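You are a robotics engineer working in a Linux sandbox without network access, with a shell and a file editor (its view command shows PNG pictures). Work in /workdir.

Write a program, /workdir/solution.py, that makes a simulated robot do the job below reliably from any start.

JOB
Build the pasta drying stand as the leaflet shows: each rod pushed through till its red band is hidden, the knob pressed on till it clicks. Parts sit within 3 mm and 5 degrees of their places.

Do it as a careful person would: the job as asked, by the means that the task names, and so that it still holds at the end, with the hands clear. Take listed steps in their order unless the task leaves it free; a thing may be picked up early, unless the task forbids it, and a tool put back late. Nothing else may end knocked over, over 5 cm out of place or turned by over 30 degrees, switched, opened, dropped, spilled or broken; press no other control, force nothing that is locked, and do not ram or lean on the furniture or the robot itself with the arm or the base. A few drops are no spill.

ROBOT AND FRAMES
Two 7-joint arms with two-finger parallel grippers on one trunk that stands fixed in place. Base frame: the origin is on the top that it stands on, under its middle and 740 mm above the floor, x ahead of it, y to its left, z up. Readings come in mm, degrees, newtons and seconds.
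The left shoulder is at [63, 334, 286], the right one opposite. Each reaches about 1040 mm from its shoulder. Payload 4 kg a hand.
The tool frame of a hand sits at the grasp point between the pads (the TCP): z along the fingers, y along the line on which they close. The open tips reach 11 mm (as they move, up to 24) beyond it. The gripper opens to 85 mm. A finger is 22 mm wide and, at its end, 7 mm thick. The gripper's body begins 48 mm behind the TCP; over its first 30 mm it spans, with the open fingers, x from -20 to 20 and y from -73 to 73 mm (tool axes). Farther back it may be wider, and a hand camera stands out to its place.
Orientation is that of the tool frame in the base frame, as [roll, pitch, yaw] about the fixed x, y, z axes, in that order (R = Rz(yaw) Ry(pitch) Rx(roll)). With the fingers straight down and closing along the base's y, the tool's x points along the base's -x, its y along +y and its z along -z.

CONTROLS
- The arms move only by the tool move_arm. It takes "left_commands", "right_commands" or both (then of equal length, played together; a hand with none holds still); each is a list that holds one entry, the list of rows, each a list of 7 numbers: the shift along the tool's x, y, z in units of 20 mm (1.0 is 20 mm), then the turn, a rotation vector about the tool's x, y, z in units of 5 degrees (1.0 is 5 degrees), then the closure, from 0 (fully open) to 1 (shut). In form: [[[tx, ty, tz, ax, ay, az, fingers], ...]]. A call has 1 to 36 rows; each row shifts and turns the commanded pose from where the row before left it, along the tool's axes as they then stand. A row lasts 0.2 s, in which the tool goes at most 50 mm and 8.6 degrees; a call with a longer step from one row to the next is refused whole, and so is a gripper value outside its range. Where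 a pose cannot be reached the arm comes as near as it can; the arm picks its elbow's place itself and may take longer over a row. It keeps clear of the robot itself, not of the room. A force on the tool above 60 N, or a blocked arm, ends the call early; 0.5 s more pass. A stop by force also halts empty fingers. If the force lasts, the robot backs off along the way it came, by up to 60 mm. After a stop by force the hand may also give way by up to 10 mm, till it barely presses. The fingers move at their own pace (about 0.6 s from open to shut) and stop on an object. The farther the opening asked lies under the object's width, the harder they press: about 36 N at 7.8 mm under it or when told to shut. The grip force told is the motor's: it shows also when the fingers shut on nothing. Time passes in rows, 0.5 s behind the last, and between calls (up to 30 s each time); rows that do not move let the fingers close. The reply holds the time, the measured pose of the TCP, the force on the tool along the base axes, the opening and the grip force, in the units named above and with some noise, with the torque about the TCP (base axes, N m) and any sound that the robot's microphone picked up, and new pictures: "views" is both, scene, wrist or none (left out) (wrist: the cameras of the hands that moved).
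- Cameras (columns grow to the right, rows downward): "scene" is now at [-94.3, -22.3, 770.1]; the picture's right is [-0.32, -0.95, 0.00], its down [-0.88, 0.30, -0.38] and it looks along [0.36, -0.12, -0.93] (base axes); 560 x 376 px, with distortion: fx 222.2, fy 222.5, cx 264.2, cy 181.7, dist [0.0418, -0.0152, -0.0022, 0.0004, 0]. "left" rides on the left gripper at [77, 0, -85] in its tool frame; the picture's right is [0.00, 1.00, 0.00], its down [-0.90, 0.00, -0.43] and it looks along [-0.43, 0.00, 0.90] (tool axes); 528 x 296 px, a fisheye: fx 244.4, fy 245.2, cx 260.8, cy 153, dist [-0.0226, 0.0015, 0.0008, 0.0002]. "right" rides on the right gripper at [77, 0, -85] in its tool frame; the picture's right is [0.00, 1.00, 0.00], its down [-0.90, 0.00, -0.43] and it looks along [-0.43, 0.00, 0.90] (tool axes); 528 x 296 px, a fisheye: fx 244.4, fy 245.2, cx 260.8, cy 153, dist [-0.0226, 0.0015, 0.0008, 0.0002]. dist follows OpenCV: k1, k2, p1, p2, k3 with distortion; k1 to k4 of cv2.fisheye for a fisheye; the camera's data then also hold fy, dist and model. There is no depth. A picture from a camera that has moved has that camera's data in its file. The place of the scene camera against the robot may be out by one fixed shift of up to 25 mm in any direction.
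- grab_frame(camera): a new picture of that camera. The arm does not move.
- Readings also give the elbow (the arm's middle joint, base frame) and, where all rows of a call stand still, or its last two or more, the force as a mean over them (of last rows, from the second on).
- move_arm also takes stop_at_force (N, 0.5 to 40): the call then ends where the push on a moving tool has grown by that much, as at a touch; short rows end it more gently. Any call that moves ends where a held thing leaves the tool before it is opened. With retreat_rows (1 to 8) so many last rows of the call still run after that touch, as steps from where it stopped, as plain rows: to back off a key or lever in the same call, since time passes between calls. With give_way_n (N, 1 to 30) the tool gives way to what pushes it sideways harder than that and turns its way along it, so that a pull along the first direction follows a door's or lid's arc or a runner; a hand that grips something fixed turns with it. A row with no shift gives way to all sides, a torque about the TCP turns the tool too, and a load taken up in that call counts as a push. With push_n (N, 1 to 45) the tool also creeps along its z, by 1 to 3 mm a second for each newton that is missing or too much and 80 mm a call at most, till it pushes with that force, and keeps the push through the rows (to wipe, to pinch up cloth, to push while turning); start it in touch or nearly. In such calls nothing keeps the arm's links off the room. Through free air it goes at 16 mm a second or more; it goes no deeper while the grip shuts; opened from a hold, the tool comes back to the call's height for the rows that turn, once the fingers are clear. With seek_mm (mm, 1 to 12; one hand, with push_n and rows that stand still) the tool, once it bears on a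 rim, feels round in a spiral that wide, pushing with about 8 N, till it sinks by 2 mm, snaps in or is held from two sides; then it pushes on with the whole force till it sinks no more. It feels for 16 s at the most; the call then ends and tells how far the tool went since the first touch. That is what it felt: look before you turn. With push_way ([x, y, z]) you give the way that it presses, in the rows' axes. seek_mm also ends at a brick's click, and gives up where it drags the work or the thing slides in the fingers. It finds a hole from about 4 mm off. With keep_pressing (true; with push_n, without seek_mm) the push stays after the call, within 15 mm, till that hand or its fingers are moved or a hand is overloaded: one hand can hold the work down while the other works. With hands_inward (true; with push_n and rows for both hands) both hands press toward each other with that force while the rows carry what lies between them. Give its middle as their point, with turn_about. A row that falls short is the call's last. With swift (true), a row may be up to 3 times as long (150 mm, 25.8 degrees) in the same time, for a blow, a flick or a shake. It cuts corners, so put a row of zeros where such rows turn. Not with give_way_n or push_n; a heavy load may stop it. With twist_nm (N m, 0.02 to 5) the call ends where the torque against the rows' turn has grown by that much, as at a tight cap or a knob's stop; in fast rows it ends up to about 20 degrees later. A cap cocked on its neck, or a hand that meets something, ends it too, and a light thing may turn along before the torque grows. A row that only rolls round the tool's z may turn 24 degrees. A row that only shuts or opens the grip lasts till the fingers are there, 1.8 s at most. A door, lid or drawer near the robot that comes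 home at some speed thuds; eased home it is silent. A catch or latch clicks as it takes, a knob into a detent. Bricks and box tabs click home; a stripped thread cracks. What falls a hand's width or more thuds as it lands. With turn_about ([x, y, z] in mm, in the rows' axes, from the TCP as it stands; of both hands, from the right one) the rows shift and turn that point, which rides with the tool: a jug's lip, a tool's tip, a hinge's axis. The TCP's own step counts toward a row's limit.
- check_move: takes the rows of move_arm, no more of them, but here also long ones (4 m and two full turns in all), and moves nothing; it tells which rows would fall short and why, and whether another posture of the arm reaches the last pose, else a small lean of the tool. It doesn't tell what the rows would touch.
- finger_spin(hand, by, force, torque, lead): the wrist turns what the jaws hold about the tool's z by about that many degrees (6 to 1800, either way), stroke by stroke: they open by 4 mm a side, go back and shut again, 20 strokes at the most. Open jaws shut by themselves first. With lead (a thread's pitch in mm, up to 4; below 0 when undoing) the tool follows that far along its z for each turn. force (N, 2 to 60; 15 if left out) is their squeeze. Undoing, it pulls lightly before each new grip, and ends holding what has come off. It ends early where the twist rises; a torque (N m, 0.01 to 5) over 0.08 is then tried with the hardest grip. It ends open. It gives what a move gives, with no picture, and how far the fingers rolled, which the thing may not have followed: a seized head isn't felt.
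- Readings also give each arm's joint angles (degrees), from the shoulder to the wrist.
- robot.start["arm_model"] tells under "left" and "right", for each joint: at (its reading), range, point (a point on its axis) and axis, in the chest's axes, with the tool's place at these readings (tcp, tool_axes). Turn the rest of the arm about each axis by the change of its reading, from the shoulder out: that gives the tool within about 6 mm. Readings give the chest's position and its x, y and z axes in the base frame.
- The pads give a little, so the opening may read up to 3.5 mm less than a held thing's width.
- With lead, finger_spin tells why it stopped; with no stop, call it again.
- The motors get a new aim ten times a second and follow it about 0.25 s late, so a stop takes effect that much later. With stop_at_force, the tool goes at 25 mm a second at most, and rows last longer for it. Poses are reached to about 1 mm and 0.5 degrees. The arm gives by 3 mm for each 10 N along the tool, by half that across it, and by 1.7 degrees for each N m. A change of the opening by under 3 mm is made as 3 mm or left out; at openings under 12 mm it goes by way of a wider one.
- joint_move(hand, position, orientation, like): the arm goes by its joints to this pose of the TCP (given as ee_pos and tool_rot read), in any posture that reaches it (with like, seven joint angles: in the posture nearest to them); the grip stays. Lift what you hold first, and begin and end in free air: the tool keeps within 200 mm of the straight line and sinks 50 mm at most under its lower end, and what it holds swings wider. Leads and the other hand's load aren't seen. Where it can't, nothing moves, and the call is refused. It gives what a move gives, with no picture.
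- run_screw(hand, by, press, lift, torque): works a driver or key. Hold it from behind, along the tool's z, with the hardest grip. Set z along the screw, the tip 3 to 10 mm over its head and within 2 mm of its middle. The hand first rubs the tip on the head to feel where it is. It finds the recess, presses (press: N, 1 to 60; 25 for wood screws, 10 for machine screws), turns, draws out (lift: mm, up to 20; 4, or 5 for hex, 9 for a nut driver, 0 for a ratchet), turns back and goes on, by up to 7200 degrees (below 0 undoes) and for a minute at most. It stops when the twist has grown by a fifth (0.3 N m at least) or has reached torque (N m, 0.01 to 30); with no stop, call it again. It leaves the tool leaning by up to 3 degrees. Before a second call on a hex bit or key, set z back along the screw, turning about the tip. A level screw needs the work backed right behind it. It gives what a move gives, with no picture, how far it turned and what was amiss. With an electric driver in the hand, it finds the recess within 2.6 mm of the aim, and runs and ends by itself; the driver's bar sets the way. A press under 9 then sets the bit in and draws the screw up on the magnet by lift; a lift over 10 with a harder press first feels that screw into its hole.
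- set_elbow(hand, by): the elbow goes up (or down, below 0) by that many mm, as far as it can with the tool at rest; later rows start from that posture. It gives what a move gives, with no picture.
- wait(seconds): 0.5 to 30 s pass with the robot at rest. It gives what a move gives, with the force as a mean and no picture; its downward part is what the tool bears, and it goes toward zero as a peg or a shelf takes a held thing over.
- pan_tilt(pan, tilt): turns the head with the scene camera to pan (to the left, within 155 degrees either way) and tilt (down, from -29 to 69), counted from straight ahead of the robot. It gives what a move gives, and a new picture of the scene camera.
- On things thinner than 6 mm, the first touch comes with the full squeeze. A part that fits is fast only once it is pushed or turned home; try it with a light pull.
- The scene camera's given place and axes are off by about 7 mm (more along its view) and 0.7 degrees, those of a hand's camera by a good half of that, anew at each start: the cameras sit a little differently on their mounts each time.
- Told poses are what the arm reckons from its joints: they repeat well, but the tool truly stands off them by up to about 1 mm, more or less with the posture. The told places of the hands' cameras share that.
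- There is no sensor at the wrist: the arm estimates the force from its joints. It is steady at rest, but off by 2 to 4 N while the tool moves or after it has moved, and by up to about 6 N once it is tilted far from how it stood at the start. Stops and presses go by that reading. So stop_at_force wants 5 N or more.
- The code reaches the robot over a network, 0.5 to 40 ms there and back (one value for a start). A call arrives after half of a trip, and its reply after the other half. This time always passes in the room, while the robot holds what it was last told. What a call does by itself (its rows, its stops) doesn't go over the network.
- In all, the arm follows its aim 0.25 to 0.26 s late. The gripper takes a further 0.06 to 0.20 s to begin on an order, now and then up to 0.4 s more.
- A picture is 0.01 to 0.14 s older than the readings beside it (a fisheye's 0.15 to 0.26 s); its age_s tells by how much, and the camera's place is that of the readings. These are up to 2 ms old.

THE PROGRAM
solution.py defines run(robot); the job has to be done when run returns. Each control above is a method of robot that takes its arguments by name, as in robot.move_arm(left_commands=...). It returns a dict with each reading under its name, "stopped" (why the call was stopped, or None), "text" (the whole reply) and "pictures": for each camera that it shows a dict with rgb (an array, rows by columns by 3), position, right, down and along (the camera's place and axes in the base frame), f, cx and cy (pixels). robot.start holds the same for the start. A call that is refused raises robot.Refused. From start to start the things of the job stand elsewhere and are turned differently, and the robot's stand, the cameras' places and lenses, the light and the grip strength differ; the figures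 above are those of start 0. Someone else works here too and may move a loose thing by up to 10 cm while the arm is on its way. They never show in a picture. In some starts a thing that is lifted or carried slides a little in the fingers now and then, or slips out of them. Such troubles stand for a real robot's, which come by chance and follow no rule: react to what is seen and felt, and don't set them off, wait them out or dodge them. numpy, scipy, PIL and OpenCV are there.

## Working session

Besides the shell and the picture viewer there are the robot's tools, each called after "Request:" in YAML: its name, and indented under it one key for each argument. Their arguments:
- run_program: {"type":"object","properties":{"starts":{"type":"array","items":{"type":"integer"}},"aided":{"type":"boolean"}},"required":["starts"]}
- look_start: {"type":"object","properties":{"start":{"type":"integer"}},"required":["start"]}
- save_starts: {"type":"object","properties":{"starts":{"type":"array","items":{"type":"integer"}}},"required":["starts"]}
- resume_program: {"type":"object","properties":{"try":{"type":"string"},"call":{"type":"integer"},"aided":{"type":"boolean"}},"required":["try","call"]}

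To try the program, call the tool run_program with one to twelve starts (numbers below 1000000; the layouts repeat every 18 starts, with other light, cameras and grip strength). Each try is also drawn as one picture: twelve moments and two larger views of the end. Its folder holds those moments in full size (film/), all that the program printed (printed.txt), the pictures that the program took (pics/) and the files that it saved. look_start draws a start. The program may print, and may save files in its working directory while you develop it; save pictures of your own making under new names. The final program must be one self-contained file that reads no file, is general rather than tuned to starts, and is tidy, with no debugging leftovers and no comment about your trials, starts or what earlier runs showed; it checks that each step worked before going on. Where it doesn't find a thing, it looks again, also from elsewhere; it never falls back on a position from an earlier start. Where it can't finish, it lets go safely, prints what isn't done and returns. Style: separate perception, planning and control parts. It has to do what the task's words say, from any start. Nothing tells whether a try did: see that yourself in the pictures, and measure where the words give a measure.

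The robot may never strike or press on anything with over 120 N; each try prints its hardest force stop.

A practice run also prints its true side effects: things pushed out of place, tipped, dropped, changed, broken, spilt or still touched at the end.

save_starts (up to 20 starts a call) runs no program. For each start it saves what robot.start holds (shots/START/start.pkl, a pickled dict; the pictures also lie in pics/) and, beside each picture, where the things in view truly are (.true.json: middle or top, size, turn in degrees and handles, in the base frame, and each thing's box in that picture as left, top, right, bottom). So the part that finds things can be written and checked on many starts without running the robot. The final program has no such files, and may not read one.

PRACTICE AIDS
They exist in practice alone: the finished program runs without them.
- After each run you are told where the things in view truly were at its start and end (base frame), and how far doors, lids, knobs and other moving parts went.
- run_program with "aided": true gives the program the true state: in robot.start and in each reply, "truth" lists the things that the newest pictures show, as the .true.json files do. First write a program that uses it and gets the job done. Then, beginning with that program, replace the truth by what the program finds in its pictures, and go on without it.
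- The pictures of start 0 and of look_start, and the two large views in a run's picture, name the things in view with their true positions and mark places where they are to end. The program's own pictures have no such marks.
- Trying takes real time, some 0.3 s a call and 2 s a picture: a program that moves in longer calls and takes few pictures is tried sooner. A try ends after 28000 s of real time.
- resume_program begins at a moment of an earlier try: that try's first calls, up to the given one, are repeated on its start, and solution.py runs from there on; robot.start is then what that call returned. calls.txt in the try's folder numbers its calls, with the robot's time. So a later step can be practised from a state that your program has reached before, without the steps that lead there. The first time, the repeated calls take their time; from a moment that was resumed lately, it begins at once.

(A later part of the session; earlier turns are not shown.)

```bash
cd /workdir && cat src/c1_view.py src/c2_fit.py
```

```text
# =============================================================================
# Perception: pictures
# =============================================================================

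FAR = 5000.0


class Camera:
    """What has been learnt about a hand's camera."""

    UNKNOWN = np.diag(np.array([4.0, 4.0, 7.0, 0.4, 0.4, 0.4]) ** -2)

    def __init__(self, side):
        self.side = side
        self.mount = np.eye(4)              # where it truly sits, from its told place
        self.certainty = self.UNKNOWN
        self.tint = np.array([-0.17, -0.27])    # the table's log(R/G) and log(B/G)


def ramp(value, zero, one):
    return np.clip((value - zero) / (one - zero), 0, 1)


class View:
    """A picture from a hand's fisheye camera.

    tools holds both hands' poses at that time, and screens are spheres that cover the robot.
    """

    def __init__(self, picture, camera, tools, screens):
        self.rgb = np.asarray(picture["rgb"], np.float32)
        self.camera, self.tools = camera, tools
        self.told = frame(picture["position"], picture["along"], np.array(picture["right"]))
        self.focal = np.array([picture["f"], picture["fy"]])
        self.centre = np.array([picture["cx"], picture["cy"]])
        self.lens = np.r_[1.0, picture["dist"][:4]]
        self.depth = self.free_depth(screens)
        self.clear = np.float32(self.depth == FAR)
        self.table, self.wood, self.warm, self.brown, self.red = self.materials()

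    @property
    def pose(self):
        return self.told @ self.camera.mount

    @property
    def eye(self):
        return self.pose[:3, 3]

    def pixels(self, local):
        """Pixels of points that are given in the camera's frame."""
        off_axis = np.hypot(local[..., 0], local[..., 1]) + 1e-9
        angle = np.arctan2(off_axis, local[..., 2])
        bent = angle * np.polynomial.polynomial.polyval(np.minimum(angle, 1.6) ** 2, self.lens)
        return local[..., :2] * (bent / off_axis)[..., None] * self.focal + self.centre

    def project(self, points):
        return self.pixels(apply(inverse(self.pose), points))

    def sample(self, image, pixels, how=cv2.INTER_LINEAR):
        """Values of an image of the picture's size at an array of pixels; 0 outside it."""
        grid = np.reshape(pixels, (-1, pixels.shape[-2], 2)).astype(np.float32)
        values = cv2.remap(image, grid, None, how)
        return values.reshape(pixels.shape[:-1] + image.shape[2:])

    def free_depth(self, screens):
        """For each pixel, how far the camera sees before the robot is in the way."""
        rows, columns = np.indices(self.rgb.shape[:2])
        off_centre = np.hypot(columns - self.centre[0], rows - self.centre[1])
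        depth = np.full(self.rgb.shape[:2], FAR, np.float32)
        centres = apply(inverse(self.pose), screens[:, :3])
        distances = np.linalg.norm(centres, axis=1)
        for i in np.argsort(screens[:, 3] - distances):
            if distances[i] > screens[i, 3] + 12 and centres[i, 2] > 0:
                rim = ball_outline(screens[i, 3], centres[i], np.zeros(3), 14)[:, :3]
                cv2.fillPoly(depth, [self.pixels(rim).round().astype(np.int32)],
                             distances[i] - screens[i, 3])
        depth[off_centre > 1.03 * self.focal[0]] = 0
        depth[:3], depth[-3:], depth[:, :3], depth[:, -3:] = 0, 0, 0, 0
        return depth

    def materials(self):
        """How much each pixel looks like the table, lit pale wood, any wood, brown wood and red paint."""
        logs = np.log(self.rgb + 4)
        hues = logs[..., [0, 2]] - logs[..., [1]]
        bright = self.rgb[..., 1]
        green = (hues[..., 0] < self.camera.tint[0] + 0.09) & (hues[..., 1] < -0.12) & (bright > 55)
        if green.mean() > 0.12:
            self.camera.tint = np.median(hues[green], axis=0)
        r, b = np.moveaxis(hues - self.camera.tint, -1, 0).astype(np.float32)
        blown = ramp(bright, 235, 250)
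        table = ramp(r, 0.14, 0.07) * ramp(b, 0.2, 0.12) * ramp(bright, 14, 24) * (1 - blown)
        wood = (np.maximum(ramp(r, 0.08, 0.16), blown) * ramp(r + 0.5 * b, 0.46, 0.38)
                * ramp(self.rgb[..., 0], 60, 100))
        warm = np.maximum(ramp(r, 0.08, 0.16) * ramp(r + 1.5 * b, 0.62, 0.45) * ramp(self.rgb[..., 0], 25, 45),
                          wood)
        brown = (ramp(r, 0.36, 0.46) * ramp(r, 0.95, 0.8) * ramp(b, 0.06, -0.02)
                 * ramp(bright, 175, 145))
        red = ramp(r + 2 * np.minimum(b, 0.1), 0.55, 0.75) * ramp(self.rgb[..., 0], 50, 80)
        return [np.float32(image) for image in (table, wood, warm, brown, red)]


# =============================================================================
# Perception: fitting outlines
# =============================================================================

# How far a pose may be from its first guess, as shifts (mm) and turns (degrees).
FIXED = np.full(6, 1e-3)
FLAT = np.array([10, 10, 0.1, 0.05, 0.05, 6])
LYING = np.array([10, 10, 4, 2.5, 2.5, 6])
LOOSE = np.array([10, 10, 10, 8, 8, 8])
GRIPPED = np.array([4, 0.7, 4, 0.7, 4, 0.7])            # tool axes
ARM_ERROR = np.array([0.5, 0.5, 0.5, 0.1, 0.1, 0.1])

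# For each kind of edge, the mix of red, green and blue that drops on the way out.
EDGE_MIX = np.array([[0.8, 0.2, 0], [0.8, 0.2, 0], [0.6, 0.4, 0], [0, 1, 0], [1.6, -1.6, 0]])
CONTRAST = np.array([[0.25, 0.25, 0.25], [1.2, -1.2, 0], [0.4, 0.4, -0.8]]).T     # of any edge


def nudge(change, pivot=np.zeros(3)):
    """The small motion with this shift and this turn about the pivot."""
    return shifted(turned(np.eye(4), change[3:6], pivot), change[:3])


def hidden(points, capsules):
    """Which points a camera at the origin cannot see behind these capsules."""
    result = np.zeros(len(points), bool)
    for capsule in capsules:
        start, run, radius = capsule[:3], capsule[3:6] - capsule[:3], capsule[6]
        rays = unit(points)
        across = run - (rays @ run)[:, None] * rays
        share = np.clip(-(across @ start) / ((across * across).sum(1) + 1e-9), 0, 1)
        nearest = start + share[:, None] * run
        depth = (nearest * rays).sum(1)
        gap = np.linalg.norm(nearest - depth[:, None] * rays, axis=1)
        entry = depth - np.sqrt(np.maximum(radius ** 2 - gap ** 2, 0))
        result |= (gap < radius + 0.5) & (depth > 0) & (entry < np.linalg.norm(points, axis=1) - 3)
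    return result


class Match:
    """A part's outline in one view, and the edges found near it."""

    def __init__(self, view, part, local_pose, reach, blinds):
        """The part's pose and the capsules that may hide it are in the camera's frame."""
        self.view, self.part = view, part
        rows = part.outline(inverse(local_pose)[:3, 3])
        local = apply(local_pose, rows[:, :3])
        pixels = view.pixels(local)
        shown = view.sample(view.depth, pixels, cv2.INTER_NEAREST) > np.linalg.norm(local, axis=1)
        shown &= ~hidden(local, blinds)
        rows, local, pixels = rows[shown], local[shown], pixels[shown]
        self.points, self.kinds = rows[:, :3], rows[:, 9].astype(int)
        along = unit(view.pixels(local + 0.1 * rows[:, 3:6] @ local_pose[:3, :3].T) - pixels)
        outward = view.pixels(local + 0.1 * rows[:, 6:9] @ local_pose[:3, :3].T) - pixels
        normals = along[:, ::-1] * [1, -1]
        self.normals = normals * np.sign((normals * outward).sum(1))[:, None]
        self.edges, self.found = pixels, np.zeros(len(rows), bool)
        if len(rows):
            self.search(pixels, along, np.linalg.norm(local, axis=1), reach)

    def search(self, pixels, along, distances, reach):
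        """Looks across the outline for edges, up to reach mm to either side."""
        view, step = self.view, 0.4
        radii = np.clip(reach * view.focal[0] / distances, 1.8, 22)
        count = int(radii.max() / step) + 6
        offsets = np.arange(-count, count + 1) * step
        lines = pixels[:, None] + offsets[:, None] * self.normals[:, None]
        colours = sum(view.sample(view.rgb, lines + k * along[:, None]) for k in (-0.8, 0, 0.8)) / 3
        slopes = -ndimage.gaussian_filter1d(colours, 0.55 / step, axis=1, order=1) / step
        drop = np.einsum("nsc,nc->ns", slopes, EDGE_MIX[self.kinds])

        def inside(image):
            return np.roll(view.sample(image, lines), 5, axis=1)

        def outside(image):
            return np.roll(view.sample(image, lines), -5, axis=1)

        kinds, wood, table = self.kinds[:, None], view.wood, outside(view.table)
        if self.part.lifted:
            kinds, wood = np.where(kinds == BROWN, RIM, kinds), view.warm
            drop = np.where(kinds <= TIP, np.linalg.norm(slopes @ CONTRAST, axis=-1), drop)
        rim = inside(wood) * np.maximum(1 - (0.6 if self.part.lifted else 0.85) * outside(wood), table)
        fitting = (outside(view.depth) > distances[:, None]) * np.choose(kinds, [
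            rim, rim, inside(wood) * (1 - 0.5 * table), inside(wood) * outside(view.red), inside(view.brown)])
        peaks = (drop >= np.roll(drop, 1, axis=1)) & (drop > np.roll(drop, -1, axis=1))
        scores = (peaks * (np.abs(offsets) <= radii[:, None]) * fitting * np.minimum(drop, 45)
                  / (1 + (offsets / radii[:, None]) ** 2))
        rows, best = np.arange(len(pixels)), scores.argmax(1).clip(1, 2 * count - 1)
        before, top, after = (drop[rows, best + k] for k in (-1, 0, 1))
        fine = np.clip(0.5 * (before - after) / np.minimum(before - 2 * top + after, -1e-6), -1, 1)
        self.edges = pixels + (offsets[best] + step * fine)[:, None] * self.normals
        self.found = scores[rows, best] > 4.5

    def misses(self, local_pose):
        """How many pixels each sample lies outside its edge, its place, and the gradient there."""
        local = apply(local_pose, self.points)
        reach = [(self.view.pixels(local + shift) * self.normals).sum(1)
                 for shift in (0, 0.01 * X, 0.01 * Y, 0.01 * Z)]
        gradient = (np.array(reach[1:]) - reach[0]).T / 0.01
        return reach[0] - (self.edges * self.normals).sum(1), local, gradient


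class Fit:
    """Moves parts until their outlines lie on the edges in some views.

    slack tells for each part how uncertain its pose is.  The arm's error in each view and
    the cameras' mounts are estimated along with them.  With calibrate above 0 the mounts are
    kept, and later fits take their variance to be so many times what was found here.
    among are the parts that may hide others.
    """

    def __init__(self, slack, views, reach=6.0, calibrate=0, among=()):
        self.parts, self.views = list(slack), list(views)
        self.cameras = list(dict.fromkeys(view.camera for view in self.views))
        blocks = [np.diag(np.asarray(slack[part], float) ** -2) for part in self.parts]
        blocks += [np.diag(np.r_[ARM_ERROR, 0.2] ** -2) for _ in self.views]
        blocks += [camera.certainty for camera in self.cameras]
        ends = np.cumsum([len(block) for block in blocks])
        self.slots = {owner: slice(end - len(block), end) for owner, end, block
                      in zip(self.parts + self.views + self.cameras, ends, blocks)}
        self.prior = linalg.block_diag(*blocks)
        self.change = np.zeros(ends[-1])
        for radius in np.geomspace(reach, 0.6, 4 if reach < 8 else 7):
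            self.matches = [Match(view, part, self.local_pose(view, part), radius,
                                  self.blinds(view, [other for other in among if other is not part]))
                            for view, part in itertools.product(self.views, self.parts)]
            self.settle(radius)
        self.support = {part: self.agreement(part) for part in self.parts}
        self.covariance = np.linalg.inv(self.information)
        for part in self.parts:
            part.pose = self.moved(part)
        if calibrate:
            for camera in self.cameras:
                slot = self.slots[camera]
                camera.mount = camera.mount @ nudge(self.change[slot])
                camera.certainty = np.linalg.inv(calibrate * self.covariance[slot, slot])

    def pivot(self, part):
        return np.zeros(3) if part.carrier else part.centre

    def moved(self, part):
        return nudge(self.change[self.slots[part]], self.pivot(part)) @ part.pose

    def base_in_camera(self, view, part):
        """The frame that the part's pose is given in, as the camera sees it."""
        camera = view.pose @ nudge(self.change[self.slots[view.camera]])
        if part.carrier != view.camera.side:
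            camera = camera @ nudge(self.change[self.slots[view]])
        return inverse(camera) @ view.tools[part.carrier] if part.carrier else inverse(camera)

    def local_pose(self, view, part):
        return self.base_in_camera(view, part) @ self.moved(part)

    def blinds(self, view, parts):
        """The capsules of these parts in a camera's frame."""
        return [capsule for part in parts for capsule in part.capsules_at(
            self.local_pose(view, part) if part in self.slots else self.base_in_camera(view, part) @ part.pose)]

    def linearise(self, match):
        """The misses of a match's edges and their derivatives."""
        view, part = match.view, match.part
        misses, local, gradient = (a[match.found] for a in match.misses(self.local_pose(view, part)))
        base = self.base_in_camera(view, part)
        lever = local - apply(base, self.pivot(part) + self.change[self.slots[part]][:3])
        by_camera = -np.hstack([gradient, np.radians(np.cross(local, gradient))])
        J = np.zeros((len(misses), len(self.change)))
        J[:, self.slots[part]] = np.hstack([gradient @ base[:3, :3],
                                            np.radians(np.cross(lever, gradient)) @ base[:3, :3]])
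        J[:, self.slots[view.camera]] = by_camera
        J[:, self.slots[view]] = np.column_stack([by_camera * (part.carrier != view.camera.side),
                                                  np.ones(len(misses))])
        return misses + self.change[self.slots[view]][6], J

    def settle(self, radius):
        misses, J = (np.concatenate(a) for a in zip(*map(self.linearise, self.matches)))
        step = np.zeros(len(self.change))
        for scale in np.geomspace(1 + 1.5 * radius, 0.25 + 0.3 * radius, 8):
            weights = 4 / (1 + ((misses + J @ step) / scale) ** 2) ** 1.5
            self.information = J.T @ (J * weights[:, None]) + self.prior
            step = -np.linalg.solve(self.information,
                                    J.T @ (weights * misses) + self.prior @ self.change)
        self.change += step

    def agreement(self, part):
        """For each kind of edge, how many samples are in view and how many lie on an edge."""
        counts = np.zeros((len(KINDS), 2))
        for match in self.matches:
            if match.part is part:
                good = np.abs(self.linearise(match)[0]) < 0.9
                counts[:, 0] += np.bincount(match.kinds, minlength=len(KINDS))
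                counts[:, 1] += np.bincount(match.kinds[match.found][good], minlength=len(KINDS))
        return counts

    def share(self, part, *kinds):
        """The share of a part's visible outline that lies on edges; low if little is visible."""
        shown, good = self.support[part][list(kinds) or slice(None)].sum(0)
        return good / (shown + 3)

    def doubt(self, part):
        """Standard deviations of a part's shifts and turns."""
        return np.sqrt(np.diag(self.covariance)[self.slots[part]])


def try_pivots(part, views, angles):
    """Turns a carried part about the line on which the fingers close, to where it fits best."""
    def score(guess):
        local = [inverse(view.pose) @ view.tools[part.carrier] @ guess for view in views]
        return sum(Match(view, part, place, 2.0, ()).found.sum() for view, place in zip(views, local))

    guesses = [turned(part.pose, angle * Y, 10 * Z) for angle in angles]
    scores = ndimage.gaussian_filter1d(np.array([score(guess) for guess in guesses], float), 0.7)
    best = np.argmax(scores * (1 - 0.008 * np.abs(angles)))
    part.pose = guesses[best]
    debug("pivot", angles[best], scores[best])


def band_showing(view, seat, outward):
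    """Where red shows on the half of a rod that points outward from its seat in the post.

    Gives the distance of the red's far end from the post, 0 if there is none, or None if
    the rod cannot be seen next to the post.
    """
    reaches = np.arange(Post.RADIUS + 0.25, Rod.HALF - 4, 0.5)
    axis = seat + reaches[:, None] * outward
    front = unit(view.eye - seat - outward * ((view.eye - seat) @ outward))
    reds, woods = [], []
    for roll in (-35, 0, 35):
        points = axis + Rod.RADIUS * rotation(roll * outward) @ front
        local = apply(inverse(view.pose), points)
        pixels = view.pixels(local)
        shown = view.sample(view.depth, pixels, cv2.INTER_NEAREST) > np.linalg.norm(local, axis=1)
        reds.append(shown * view.sample(view.red, pixels))
        woods.append(shown * view.sample(view.warm, pixels))
    red, wood = np.median(reds, axis=0), np.median(woods, axis=0)
    if np.mean(np.maximum(red, wood)[:24]) < 0.6:
        return None
    painted = ndimage.uniform_filter1d(red, 3) > 0.5
    return float(reaches[painted].max() + 0.25 - Post.RADIUS) if painted.any() else 0.0
```

```bash
cd /workdir && cat src/c3_find.py
```

```text
# =============================================================================
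# Perception: finding things on the table
# =============================================================================

BASES = [(62, y, 0, 62, y, 0, 52) for y in (-333, 333)] + [(-10, 0, 0, 20, 0, 0, 60)]


class Raster:
    """A grid of cells over the table and its surroundings."""

    CELL = 3.0
    ORIGIN = np.array([-240.0, -990.0])
    SHAPE = (300, 610)
    places = ORIGIN + CELL * np.moveaxis(np.indices(SHAPE), 0, -1)

    @classmethod
    def at(cls, image, points):
        cells = np.moveaxis((np.asarray(points)[..., :2] - cls.ORIGIN) / cls.CELL, -1, 0)
        values = ndimage.map_coordinates(image, cells.reshape(2, -1), order=1, mode="nearest")
        return values.reshape(cells.shape[1:])

    @classmethod
    def distance(cls, mask):
        """How far each cell is from the mask."""
        if not mask.any():
            return np.full(cls.SHAPE, 1e3, np.float32)
        return cls.CELL * cv2.distanceTransform(np.uint8(~mask), cv2.DIST_L2, 5)

    @classmethod
    def grown(cls, mask, by):
        return cls.distance(mask) <= by if by > 0 else cls.distance(~mask) > -by

    @classmethod
    def under(cls, capsules, margin=0.0):
        """The cells under these capsules."""
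        mask = np.zeros(cls.SHAPE, np.uint8)
        for capsule in np.reshape(capsules, (-1, 7)):
            ends = [np.round((capsule[i:i + 2] - cls.ORIGIN) / cls.CELL)[::-1].astype(int)
                    for i in (0, 3)]
            cv2.line(mask, *ends, 1, max(1, round(2 * (capsule[6] + margin) / cls.CELL)))
        return mask > 0


def from_above(view, height):
    """Pixels of the raster's cells at this height, and how well the view shows each."""
    points = np.insert(Raster.places, 2, height, axis=-1)
    pixels, rays = view.project(points), view.eye - points
    steepness = rays[..., 2] / np.linalg.norm(rays, axis=-1)
    return pixels, view.sample(view.clear, pixels) * (steepness > 0.42) * steepness ** 8


def mosaic(views, material, height):
    """A material's map at this height, from the steepest views; and which cells were seen."""
    total, weight = np.zeros((2, *Raster.SHAPE))
    for view in views:
        pixels, quality = from_above(view, height)
        total += quality * view.sample(getattr(view, material), pixels)
        weight += quality
    return np.float32(total / (weight + 1e-9)), weight > 0


class Ground:
    """The table: where it is, what is bare, and where something bulky stands."""

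    def __init__(self, views=()):
        self.to_upright = Raster.distance(Raster.places[..., 0] < 80)
        self.to_fixture = np.zeros(Raster.SHAPE, np.float32)
        if views:
            self.find_table(views)

    def find_table(self, views):
        self.bare = np.zeros(Raster.SHAPE, bool)
        for view in views:
            pixels, quality = from_above(view, 4.0)
            self.bare |= (quality > 0) & (view.sample(view.table, pixels) > 0.6)
        wide = Raster.grown(Raster.grown(self.bare, -8), 8)
        labels, _ = ndimage.label(Raster.grown(wide, 30))
        wide &= labels == np.bincount(labels[wide]).argmax()
        hull = cv2.convexHull(np.argwhere(wide)[:, ::-1].astype(np.int32))
        self.top = cv2.fillConvexPoly(np.zeros(Raster.SHAPE, np.uint8), hull, 1) > 0
        self.bulky = Raster.grown(Raster.grown(~self.bare, -75), 75)
        self.area = self.top & ~self.bulky
        front = Raster.places[self.top][:, 0].max()
        upright = self.bulky & (Raster.places[..., 0] < front - 60) & ~Raster.under(BASES, 45)
        self.to_upright = Raster.distance(Raster.grown(Raster.grown(upright, -30), 30))

    def find_fixtures(self, views, parts):
        """Marks the brown rack and cradle, which the parts hide in places."""
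        brown = (mosaic(views, "brown", 15.0)[0] > 0.5) & Raster.grown(self.area, -9)
        brown &= ~Raster.under(BASES, 15)
        for part in parts:
            brown &= ~Raster.under(part.capsules_at(part.pose), 1 if isinstance(part, (Rod, Post)) else 9)
        brown = ndimage.binary_opening(brown, np.ones((2, 2)))
        labels, count = ndimage.label(Raster.grown(brown, 24))
        fixtures = np.zeros(Raster.SHAPE, np.uint8)
        for label in range(1, count + 1):
            cells = np.argwhere(brown & (labels == label))
            if len(cells) >= 10:
                cv2.fillConvexPoly(fixtures, cv2.convexHull(np.int32(cells[:, ::-1])), 1)
        self.to_fixture = Raster.distance(fixtures > 0)
        cradle = [part.capsules_at(part.pose)[0] for part in parts if isinstance(part, Post)]
        self.to_border = Raster.distance((fixtures > 0) | ~self.area | Raster.under(BASES)
                                         | Raster.under(cradle, 8))

    def gaps(self, centres, radii):
        """How far spheres are from the fixtures and from anything upright."""
        return np.minimum(*(np.hypot(Raster.at(beside, centres), np.maximum(centres[..., 2] - top, 0))
                            for beside, top in ((self.to_fixture, 26), (self.to_upright, 285)))) - radii


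def template_peaks(image, ground, length, width, count):
    """Centres and azimuths of the places that look most like a strip of this size."""
    half = int((length / 2 + 15) / Raster.CELL)
    offsets = Raster.CELL * (np.moveaxis(np.indices((2 * half + 1,) * 2), 0, -1) - half)
    azimuths = np.arange(0, 180, 3)
    scores = []
    for azimuth in azimuths:
        along, across = (np.abs(offsets @ heading(azimuth + turn)[:2]) for turn in (0, 90))
        body = (along < length / 2 - 3) & (across < width / 2 - 2)
        flank = (along < length / 2) & (np.abs(across - width / 2 - 7) < 4)
        tip = (np.abs(along - length / 2 - 9) < 5) & (across < width / 2)
        kernel = body / body.sum() - 0.5 * flank / flank.sum() - 0.2 * tip / tip.sum()
        scores.append(cv2.filter2D(image, -1, np.float32(kernel), borderType=cv2.BORDER_CONSTANT))
    best, turns = np.max(scores, axis=0) * ground.area, azimuths[np.argmax(scores, axis=0)]
    for _ in range(count):
        for cell in peaks_of(best, 0.4, 0, 1):
            centre, run = np.r_[Raster.places[cell], 0], heading(turns[cell]) * length / 2
            best[Raster.under([[*centre - run, *centre + run, 28]])] = 0
            yield Raster.places[cell], turns[cell]


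def peaks_of(scores, least, spacing, count):
    scores = scores.copy()
    for _ in range(count):
        cell = np.unravel_index(scores.argmax(), scores.shape)
        if scores[cell] < least:
            return
        yield cell
        scores[np.linalg.norm(Raster.places - Raster.places[cell], axis=-1) < spacing] = 0


def looks(views, material, points):
    """A material's mean over sets of points (the last axis but one) in the views that show them."""
    total = weight = 0
    for view in views:
        pixels = view.project(points)
        seen = view.sample(view.clear, pixels) * (200 / np.linalg.norm(points - view.eye, axis=-1)) ** 4
        image = view.rgb[..., 1].copy() if material == "light" else getattr(view, material)
        total, weight = total + (seen * view.sample(image, pixels)).sum(-1), weight + seen.sum(-1)
    return total / (weight + 1e-6)


def best_views(views, point, count=3):
    """The nearest views that show this point."""
    showing = [view for view in views if view.sample(view.clear, view.project(point[None]))[0] > 0.5
               and view.eye[2] - point[2] > 0.4 * np.linalg.norm(view.eye - point)]
    return sorted(showing, key=lambda view: np.linalg.norm(view.eye - point))[:count]


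def best_guess(guesses, slack, views, kinds, least, reach=7.0):
    """The guess whose outline fits best, after its fit, or None."""
    rated = []
    for part in guesses:
        near = best_views(views, part.centre)
        if near:
            fit = Fit({part: slack}, near, reach)
            part.rating = sum(weight * fit.share(part, kind) for kind, weight in kinds.items())
            rated.append(part)
    best = max(rated, key=lambda part: part.rating, default=None)
    return best if best and best.rating > least else None


def find_bars(views, ground):
    wood = mosaic(views, "wood", 24.0)[0] * ground.area
    found = []
    for centre, azimuth in template_peaks(wood, ground, Bar.LENGTH, Bar.WIDTH, 4):
        guesses = [kind(frame([*centre, 0], Z, heading(azimuth))) for kind in (LowerBar, UpperBar)]
        found.append(best_guess(guesses, FLAT, views, {RIM: 0.5, HOLLOW: 0.5}, 0.45))
    found = sorted(filter(None, found), key=lambda bar: bar.rating)
    return list({type(bar): bar for bar in found}.values())


def rolled_to_holes(post, views):
    """Turns a post about its axis until its holes lie on the dark spots in the views."""
    rolls = np.arange(0, 180, 3)
    darkness = np.zeros(len(rolls))
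    mouths = np.array([(hole[:3, 3], way * hole[:3, 2]) for hole in Post.holes for way in (-1, 1)])
    for view in views:
        place = view.tools[post.carrier] @ post.pose if post.carrier else post.pose
        axes = np.array([mouths[:, 1] @ (place[:3, :3] @ rotation(roll * Z)).T for roll in rolls])
        points = apply(place, mouths[:, 0]) + (Post.RADIUS - 1) * axes
        pixels = view.project(points)
        weights = ramp((unit(view.eye - points) * axes).sum(-1), 0.5, 0.9)
        weights *= view.sample(view.clear, pixels)
        light = view.sample(view.rgb, pixels)[..., 1]
        if weights.sum() > 0:
            darkness += (weights * (np.average(light, weights=weights) - light)).sum(1)
    post.pose = post.pose @ pose(axes=rotation(rolls[darkness.argmax()] * Z))
    return post


def find_post(views, ground):
    wood = mosaic(views, "wood", 27.0)[0] * ground.area
    guesses = []
    for centre, azimuth in template_peaks(wood, ground, 330, 2 * Post.RADIUS, 3):
        for axis in (heading(azimuth), -heading(azimuth)):
            post = Post(frame([*centre, 27] - axis * 138, axis, Z))
            near = best_views(views, post.centre)
            if near:
                Fit({post: LYING}, near, 12.0)
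                guesses.append(rolled_to_holes(post, near))
    weights = {RIM: 0.3, HOLLOW: 0.35, TIP: 0.35}
    post = best_guess(guesses, [5, 5, 4, 5, 5, 5], views, weights, 0.4, 6.0)
    return [post] if post else []


def find_rods(views, ground):
    """Each rod is found by its red band, from which its wood runs out both ways."""
    azimuths = np.arange(0, 180, 1.5)
    reaches = np.r_[-140:-24:8, 28:144:8]
    lines = np.array([reaches[:, None] * heading(azimuth) for azimuth in azimuths])
    aside = np.array([12 * heading(azimuth + 90) for azimuth in azimuths])[:, None]
    rods, spots = [], []
    for view in views:
        pixels, quality = from_above(view, 12.0)
        redness = ndimage.gaussian_filter(view.sample(view.red, pixels), 1.5)
        for cell in peaks_of(redness * (quality > 0.06) * Raster.grown(ground.area, -6), 0.4, 21, 14):
            spots.append((-quality[cell], len(spots), view, np.r_[Raster.places[cell], 12.0]))
    for _, _, view, spot in sorted(spots):
        sight = unit(spot - view.eye)
        if any(np.linalg.norm(np.cross(apply(rod.pose, np.outer((-20, -10, 0, 10, 20), Z)) - spot,
                                       sight), axis=1).min() < 12 for rod in rods):
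            continue
        stripe = (looks([view], "wood", spot + lines) - 0.25 * looks([view], "wood", spot + lines + aside)
                  - 0.25 * looks([view], "wood", spot + lines - aside))
        if stripe.max() < 0.4:
            continue
        axis = heading(azimuths[stripe.argmax()])
        along = np.arange(-40, 41, 2.0)
        paint = view.sample(view.red, view.project(spot + along[:, None] * axis)) + 1e-6
        spot = spot + np.average(along, weights=paint) * axis
        guesses = [Rod(frame(spot + sight * (height - 12) / sight[2], axis, Z)) for height in (6, 18)]
        rod = best_guess(guesses, LYING, views, {RIM: 0.8, BAND: 0.2}, 0.33, 5.0)
        rods += [rod] if rod and 2 < rod.centre[2] < 40 else []
    distinct = []
    for rod in sorted(rods, key=lambda rod: -rod.rating):
        if all(np.linalg.norm((rod.centre - other.centre)[:2]) > 11 for other in distinct):
            distinct.append(rod)
    return distinct


def find_knob(views, ground):
    brown = mosaic(views, "brown", Knob.RADIUS)[0]
    table = mosaic(views, "table", Knob.RADIUS)[0]
    radii = Raster.CELL * np.hypot(*(np.indices((23, 23)) - 11))
    core, halo = np.float32(radii < 15), np.float32(np.abs(radii - 27) < 4)
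    scores = (cv2.filter2D(brown, -1, core / core.sum() - 0.7 * halo / halo.sum())
              + 0.2 * cv2.filter2D(table, -1, halo / halo.sum() - core / core.sum()))
    guesses = []
    for cell in peaks_of(scores * Raster.grown(ground.area, -6), 0.35, 30, 4):
        centre = np.r_[Raster.places[cell], Knob.RADIUS]
        guesses += [Knob(frame(centre + 3 * axis, axis, Z)) for axis in ring(8)]
    knob = best_guess(guesses, [5, 5, 0.5, 6, 6, 25], views, {BROWN: 1.0}, 0.5, 5.0)
    return [knob] if knob else []


FINDERS = {LowerBar: find_bars, UpperBar: find_bars, Post: find_post, Rod: find_rods, Knob: find_knob}


def resting_slack(part):
    return FLAT if isinstance(part, Bar) else LYING


def held_slack(part):
    """How far a carried part may have moved, in the tool's axes."""
    return {Post: [4, 1, 3, 6, 4, 1], Rod: [3, 1.2, 3, 1, 3, 0.5],
            Knob: [2, 0.7, 2, 8, 8, 8]}.get(type(part), GRIPPED)


def marks_of(part):
    """The kinds of edge that fix a part lengthwise."""
    return {Rod: [TIP, BAND], Knob: [BROWN]}.get(type(part), [HOLLOW])


def recognised(fit, part):
    """Whether enough of a part's outline was found, with its marks if they are in view."""
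    hidden_marks = fit.support[part][marks_of(part), 0].sum() < 5
    return fit.share(part) > 0.4 and (hidden_marks or fit.share(part, *marks_of(part)) > 0.28)


def find_parts(views, ground, kinds=FINDERS):
    finders = dict.fromkeys(FINDERS[kind] for kind in kinds)
    return [part for finder in finders for part in finder(views, ground) if type(part) in kinds]


def calibrate(views):
    """Finds the cameras' mounts from overlapping views of the parts."""
    for reach in (14.0, 7.0, 4.0):
        kinds = [kind for kind in FINDERS if reach < 10 or kind is not Rod]
        parts = find_parts(views, Ground(views), kinds)
        for view in views:
            view.camera.certainty = Camera.UNKNOWN
        if parts:
            Fit({part: resting_slack(part) for part in parts}, views, reach, calibrate=6)
```

```bash
cd /workdir && cat src/d_kin.py src/e_space.py
```

```text
# =============================================================================
# Planning: kinematics
# =============================================================================

class Chain:
    """Forward and inverse kinematics of one arm."""

    def __init__(self, start, side):
        model = start["arm_model"][side]
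        chest = pose(start["chest position"], np.array(start["chest axes"]).T)
        self.limits = np.array(model["range"], float)
        self.points = apply(chest, model["point"])
        self.axes = unit(np.array(model["axis"]) @ chest[:3, :3].T)
        self.tool = chest @ pose(model["tcp"], np.array(model["tool_axes"]).T)
        upright = self.forward(-np.array(model["at"], float))
        self.tool, self.points, self.axes = upright
        self.tool = frame(self.tool[:3, 3], self.tool[:3, 2], self.tool[:3, 0])
        self.shoulder = np.array([*self.points[0, :2], self.points[1, 2]])
        heights = [*self.points[[1, 3, 5], 2], self.tool[2, 3]]
        self.upper_arm, self.forearm, self.hand = np.diff(heights)
        self.signs = np.sign(self.axes[:, 1] + self.axes[:, 2])

    def forward(self, q):
        """Tool pose, joint points and joint axes; q may be a stack of postures."""
        q = np.asarray(q, float)
        stack = np.radians(q.reshape(-1, 7))
        turns = Rotation.from_rotvec((stack[..., None] * self.axes).reshape(-1, 3))
        turns = turns.as_matrix().reshape(-1, 7, 3, 3)
        links = np.tile(np.eye(4), (len(stack), 7, 1, 1))
        links[..., :3, :3] = turns
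        links[..., :3, 3] = self.points - np.einsum("njab,jb->nja", turns, self.points)
        for j in range(1, 7):
            links[:, j] = links[:, j - 1] @ links[:, j]
        points = np.einsum("njab,jb->nja", links[..., :3, :3], self.points) + links[..., :3, 3]
        axes = np.einsum("njab,jb->nja", links[..., :3, :3], self.axes)
        result = links[:, 6] @ self.tool, points, axes
        return tuple(r[0] for r in result) if q.ndim == 1 else result

    def jacobian(self, q):
        """The tool pose, and the tool's shift (in units of 300 mm) and turn by each joint."""
        tool, points, axes = self.forward(q)
        return tool, np.vstack([np.cross(axes, tool[:3, 3] - points).T / 300, axes.T])

    def follow(self, q, target):
        """The posture near q that reaches the target, or None."""
        q = np.array(q, float)
        for _ in range(25):
            tool, J = self.jacobian(q)
            error = np.r_[(target[:3, 3] - tool[:3, 3]) / 300,
                          np.radians(rotation_vector(target[:3, :3] @ tool[:3, :3].T))]
            if np.linalg.norm(error) < 5e-4:
                return q
            step = np.degrees(J.T @ np.linalg.solve(J @ J.T + 2e-4 * np.eye(6), error))
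            q += step * min(1.0, 15 / np.abs(step).max())
        return None

    def room(self, q):
        """How far the nearest joint is from its end."""
        return float(np.minimum(q - self.limits[:, 0], self.limits[:, 1] - q).min())

    def agility(self, q):
        """How readily the tool moves in its worst direction; near 0, joints would whirl round."""
        return np.linalg.svd(self.jacobian(q)[1], compute_uv=False)[-1]

    def postures(self, target):
        """Elbow-up postures that reach the target, the most relaxed first."""
        line = target[:3, 3] - self.hand * target[:3, 2] - self.shoulder
        reach, a, b = np.linalg.norm(line), self.upper_arm, self.forearm
        if not 245 < reach < a + b - 12:
            return
        line = line / reach
        up = unit(Z - line * line[2])
        lift = np.arccos((a * a + reach * reach - b * b) / (2 * a * reach))
        guesses = []
        for swivel in (0, 15, -15, 30, -30, 45, -45):
            upper = np.cos(lift) * line + np.sin(lift) * rotation(line * swivel) @ up
            fore = unit(line * reach - upper * a)
            hinge = unit(np.cross(upper, fore))
            elbow = np.column_stack([np.cross(hinge, upper), hinge, upper])
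            wrist = np.column_stack([np.cross(hinge, fore), hinge, fore])
            bend = np.degrees(np.arccos(upper @ fore))
            rest = wrist.T @ target[:3, :3] @ self.tool[:3, :3].T
            for flips in itertools.product((1, -1), repeat=2):
                q = self.signs * np.r_[zyz(elbow, flips[0]), bend, zyz(rest, flips[1])]
                if self.room(q) > 0 and max(abs(q[2]), abs(q[4])) < 125:
                    cost = (abs(swivel) + 0.25 * (abs(q[2]) + abs(q[4]))
                            + 2 * max(0, 25 - self.room(q)))
                    guesses.append((cost, q))
        for _, guess in sorted(guesses, key=lambda g: g[0]):
            q = self.follow(guess, target)
            if q is not None and self.room(q) > 3:
                yield q


def zyz(matrix, flip):
    """Euler angles about z, y, z; flip is the sign of the middle one."""
    return np.degrees([np.arctan2(flip * matrix[1, 2], flip * matrix[0, 2]),
                       flip * np.arccos(np.clip(matrix[2, 2], -1, 1)),
                       np.arctan2(flip * matrix[2, 1], -flip * matrix[2, 0])])


# =============================================================================
# Planning: clearances and paths
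# =============================================================================

CAMERA = frame([77, 0, -85], [-0.43, 0, 0.903], Y)     # in the tool frame
OPEN = 85.0
MAST = [(-10, 0, 0, -10, 0, 40, 60), (-70, 0, 105, 45, 0, 105, 36),
        (-10, 0, 60, -160, 0, 700, 30), (-160, 0, 750, -120, 0, 760, 95)]


def finger_reach(opening):
    """How far the finger tips stand beyond the TCP."""
    return float(np.interp(opening, [0, 25, 38, 51, 70, 85], [24.3, 23.8, 22.6, 20.8, 16.4, 11]))


def hand_spheres(opening):
    """Rows of x, y, z, radius in the tool frame that cover a hand."""
    half, tip = opening / 2, finger_reach(opening)
    finger = [(x, half + 3.5, tip - back, 4) for x in (-7, 0, 7) for back in (4, 12)]
    finger += [(x, half + 7.5, tip - 18, 5.5) for x in (-4, 4)]
    finger += [(x, half + 8, tip - 26, 8) for x in (-4, 4)]
    finger += [(0, half + 12, tip - 44, 13), (0, 30 + 0.55 * half, -56, 19)]
    spheres = finger + [(x, -y, z, r) for x, y, z, r in finger]
    spheres += [(0, 0, -70, 24), (0, 22, -88, 30), (0, -22, -88, 30), (0, 0, -115, 42)]
    spheres += [(0, 0, z, 47) for z in (-160, -205, -255, -305)]
    spheres += [(84, y, -100, 22) for y in (-10, 10)] + [(55, 0, -120, 24)]
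    return np.array(spheres, float)


def spheres_along(capsules, spacing=1.0):
    """Rows of x, y, z, radius that fill these capsules."""
    rows = []
    for capsule in np.asarray(capsules, float).reshape(-1, 7):
        start, end, radius = capsule[:3], capsule[3:6], capsule[6]
        count = 1 + int(np.ceil(np.linalg.norm(end - start) / (spacing * radius + 8)))
        rows += [(*point, radius) for point in np.linspace(start, end, count)]
    return np.array(rows).reshape(-1, 4)


def limb_spheres(chain, postures):
    """Tool poses, and spheres that cover upper arm and forearm, for a stack of postures."""
    tools, points, _ = chain.forward(postures)
    shoulder, elbow, wrist = points[:, 1, None], points[:, 3, None], points[:, 5, None]
    share = np.linspace(0.2, 1, 6)[None, :, None]
    centres = np.concatenate([shoulder + share * (elbow - shoulder),
                              elbow + share * (wrist - elbow)], axis=1)
    return tools, centres, np.repeat([56.0, 48.0], 6)


def arm_spheres(chain, q, opening, behind=-np.inf):
    """Spheres that cover an arm, and its hand as far back along the tool as given."""
    hand = hand_spheres(opening)
    hand = hand[hand[:, 2] > behind]
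    tools, centres, radii = limb_spheres(chain, q[None])
    return np.vstack([np.column_stack([apply(tools[0], hand[:, :3]), hand[:, 3]]),
                      np.column_stack([centres[0], radii])])


def sphere_gap(some, others):
    return (np.linalg.norm(some[:, None, :3] - others[:, :3], axis=-1) - some[:, 3:] - others[:, 3]).min()


class Space:
    """What one arm has to keep clear of."""

    def __init__(self, chain, capsules, ground, opening, load=()):
        self.chain = chain
        self.capsules = np.array([*MAST, *capsules], float)
        self.column = np.array([[*chain.shoulder[:2], 0, *chain.shoulder, 56]])
        self.ground = ground
        self.carried = np.vstack([hand_spheres(opening), spheres_along(load)])

    def gaps(self, centres, radii, capsules):
        apart = segment_distances(centres, capsules[:, :3], capsules[:, 3:6]) - capsules[:, 6]
        return apart.min(-1) - radii

    def room_gaps(self, centres, radii):
        return np.minimum(self.gaps(centres, radii, self.capsules), self.ground.gaps(centres, radii))

    def carried_at(self, tools):
        tools = np.reshape(tools, (-1, 4, 4))
        return self.carried[:, :3] @ tools[:, :3, :3].transpose(0, 2, 1) + tools[:, None, :3, 3]

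    def hand_gap(self, tools, table=True):
        """Clearance of the hand and its load at each tool pose."""
        centres, radii = self.carried_at(tools), self.carried[:, 3]
        gaps = np.minimum(self.room_gaps(centres, radii), self.gaps(centres, radii, self.column))
        height = centres[..., 2] - radii
        return np.minimum(gaps, height if table else np.where(radii > 10, height, np.inf)).min(1)

    def limb_gap(self, postures):
        _, centres, radii = limb_spheres(self.chain, np.reshape(postures, (-1, 7)))
        return np.minimum(self.room_gaps(centres, radii), centres[..., 2] - radii).min(1)

    def gap(self, postures):
        postures = np.reshape(postures, (-1, 7))
        return np.minimum(self.hand_gap(self.chain.forward(postures)[0]), self.limb_gap(postures))

    def track(self, q, targets, agility=0.12):
        """The posture after straight moves through the targets, or None if the arm can't follow."""
        postures, here = [q], self.chain.forward(q)[0]
        for target in targets:
            far, turn = separation(here, target)
            steps = 1 + int(max(far / 40, turn / 10))
            for step in range(1, steps + 1):
                q = self.chain.follow(q, between(here, target, step / steps))
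                if q is None or self.chain.room(q) < 1.5 or self.chain.agility(q) < agility:
                    return None
                postures.append(q)
            here = target
        return q if self.limb_gap(postures).min() > 8 else None

    def can_follow(self, q, targets):
        return self.track(q, targets) is not None

    def posture_for(self, targets, near):
        """A posture at the first target, like the given one, that can go on through the others."""
        ranked = enumerate(itertools.islice(self.chain.postures(targets[0]), 7))
        ranked = sorted(ranked, key=lambda item: 10 * item[0] + joint_distance(item[1], near))
        return next((q for _, q in ranked if self.can_follow(q, targets[1:])), None)

    def path(self, start, goal):
        """Postures that lead from start to goal on straight lines of the joints, or None."""
        end_gaps = self.gap([start, goal])
        end_tools = self.chain.forward([start, goal])[0]

        def advance(a, b, margin):
            """How far the arm gets from a toward b: b itself if the way is free."""
            line = np.linspace(a, b, 2 + int(np.abs(a - b).max() / 2.5))
            tools = self.chain.forward(line)[0]
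            needed = np.full(len(line), margin)
            for tool, gap in zip(end_tools, end_gaps):
                away = np.linalg.norm(tools[:, :3, 3] - tool[:3, 3], axis=1)
                needed = np.minimum(needed, gap - 4 + 0.15 * away)
            free = self.gap(line) > needed
            return b if free.all() else line[max(free.argmin() - 2, 0)]

        for margin, tries in ((30.0, 60), (14.0, 240)) if end_gaps[1] > 4 else ():
            route = join_trees(start, goal, itertools.islice(self.stations(start, goal), tries),
                               functools.partial(advance, margin=margin))
            if route:
                return route
        return None

    def stations(self, start, goal):
        """Yields postures that a path may lead through: the likely ones first, then random ones."""
        yield goal
        for rise, outward, back in ((0, 0, 110), (110, 0, 0), (230, 0, 0), (60, 120, 0), (220, 120, 0)):
            for q in (start, goal):
                tool = self.chain.forward(q)[0]
                way = unit((tool[:3, 3] - self.chain.shoulder) * [1, 1, 0])
                q = self.chain.follow(q, shifted(tool, rise * Z + outward * way - back * tool[:3, 2]))
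                if q is not None and self.chain.room(q) > 3:
                    yield q
        chance = np.random.default_rng(0)
        while True:
            q = start + chance.random() * (goal - start) + chance.normal(0, [22, 18, 12, 28, 22, 22, 45])
            x, y, z = self.chain.forward(q)[0][:3, 3]
            if self.chain.room(q) > 3 and q[1] > -15 and 40 < x < 680 and abs(y) < 830 and 90 < z < 640:
                yield q


def joint_distance(a, b):
    return np.linalg.norm((a - b) * [1, 1, 0.7, 1, 0.5, 0.7, 0.5], axis=-1)


def join_trees(start, goal, stations, advance):
    """Grows a tree of routes from either end, toward one station after the other, till they meet."""
    trees = [[start]], [[goal]]
    for station in stations:
        branches = []
        for tree in trees:
            branch = min(tree, key=lambda branch: joint_distance(branch[-1], station))
            station = advance(branch[-1], aim := station)
            branches.append([*branch, station])
            tree.append(branches[-1])
        if station is aim:
            first, second = branches if branches[0][0] is start else branches[::-1]
            return straightened([*first, *second[-2::-1]], advance)
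        trees = trees[::-1]
    return None


def straightened(route, advance):
    """The route without the stations that can be left out."""
    if len(route) < 3:
        return route
    onward = next((i for i in range(len(route) - 1, 1, -1) if advance(route[0], route[i]) is route[i]), 1)
    return [route[0], *straightened(route[onward:], advance)]


def camera_pose(eye, target, side):
    """The tool pose whose camera looks from eye at target; side points to the picture's top."""
    along = unit(np.subtract(target, eye))
    return frame(eye, along, np.cross(along, side)) @ inverse(CAMERA)
```

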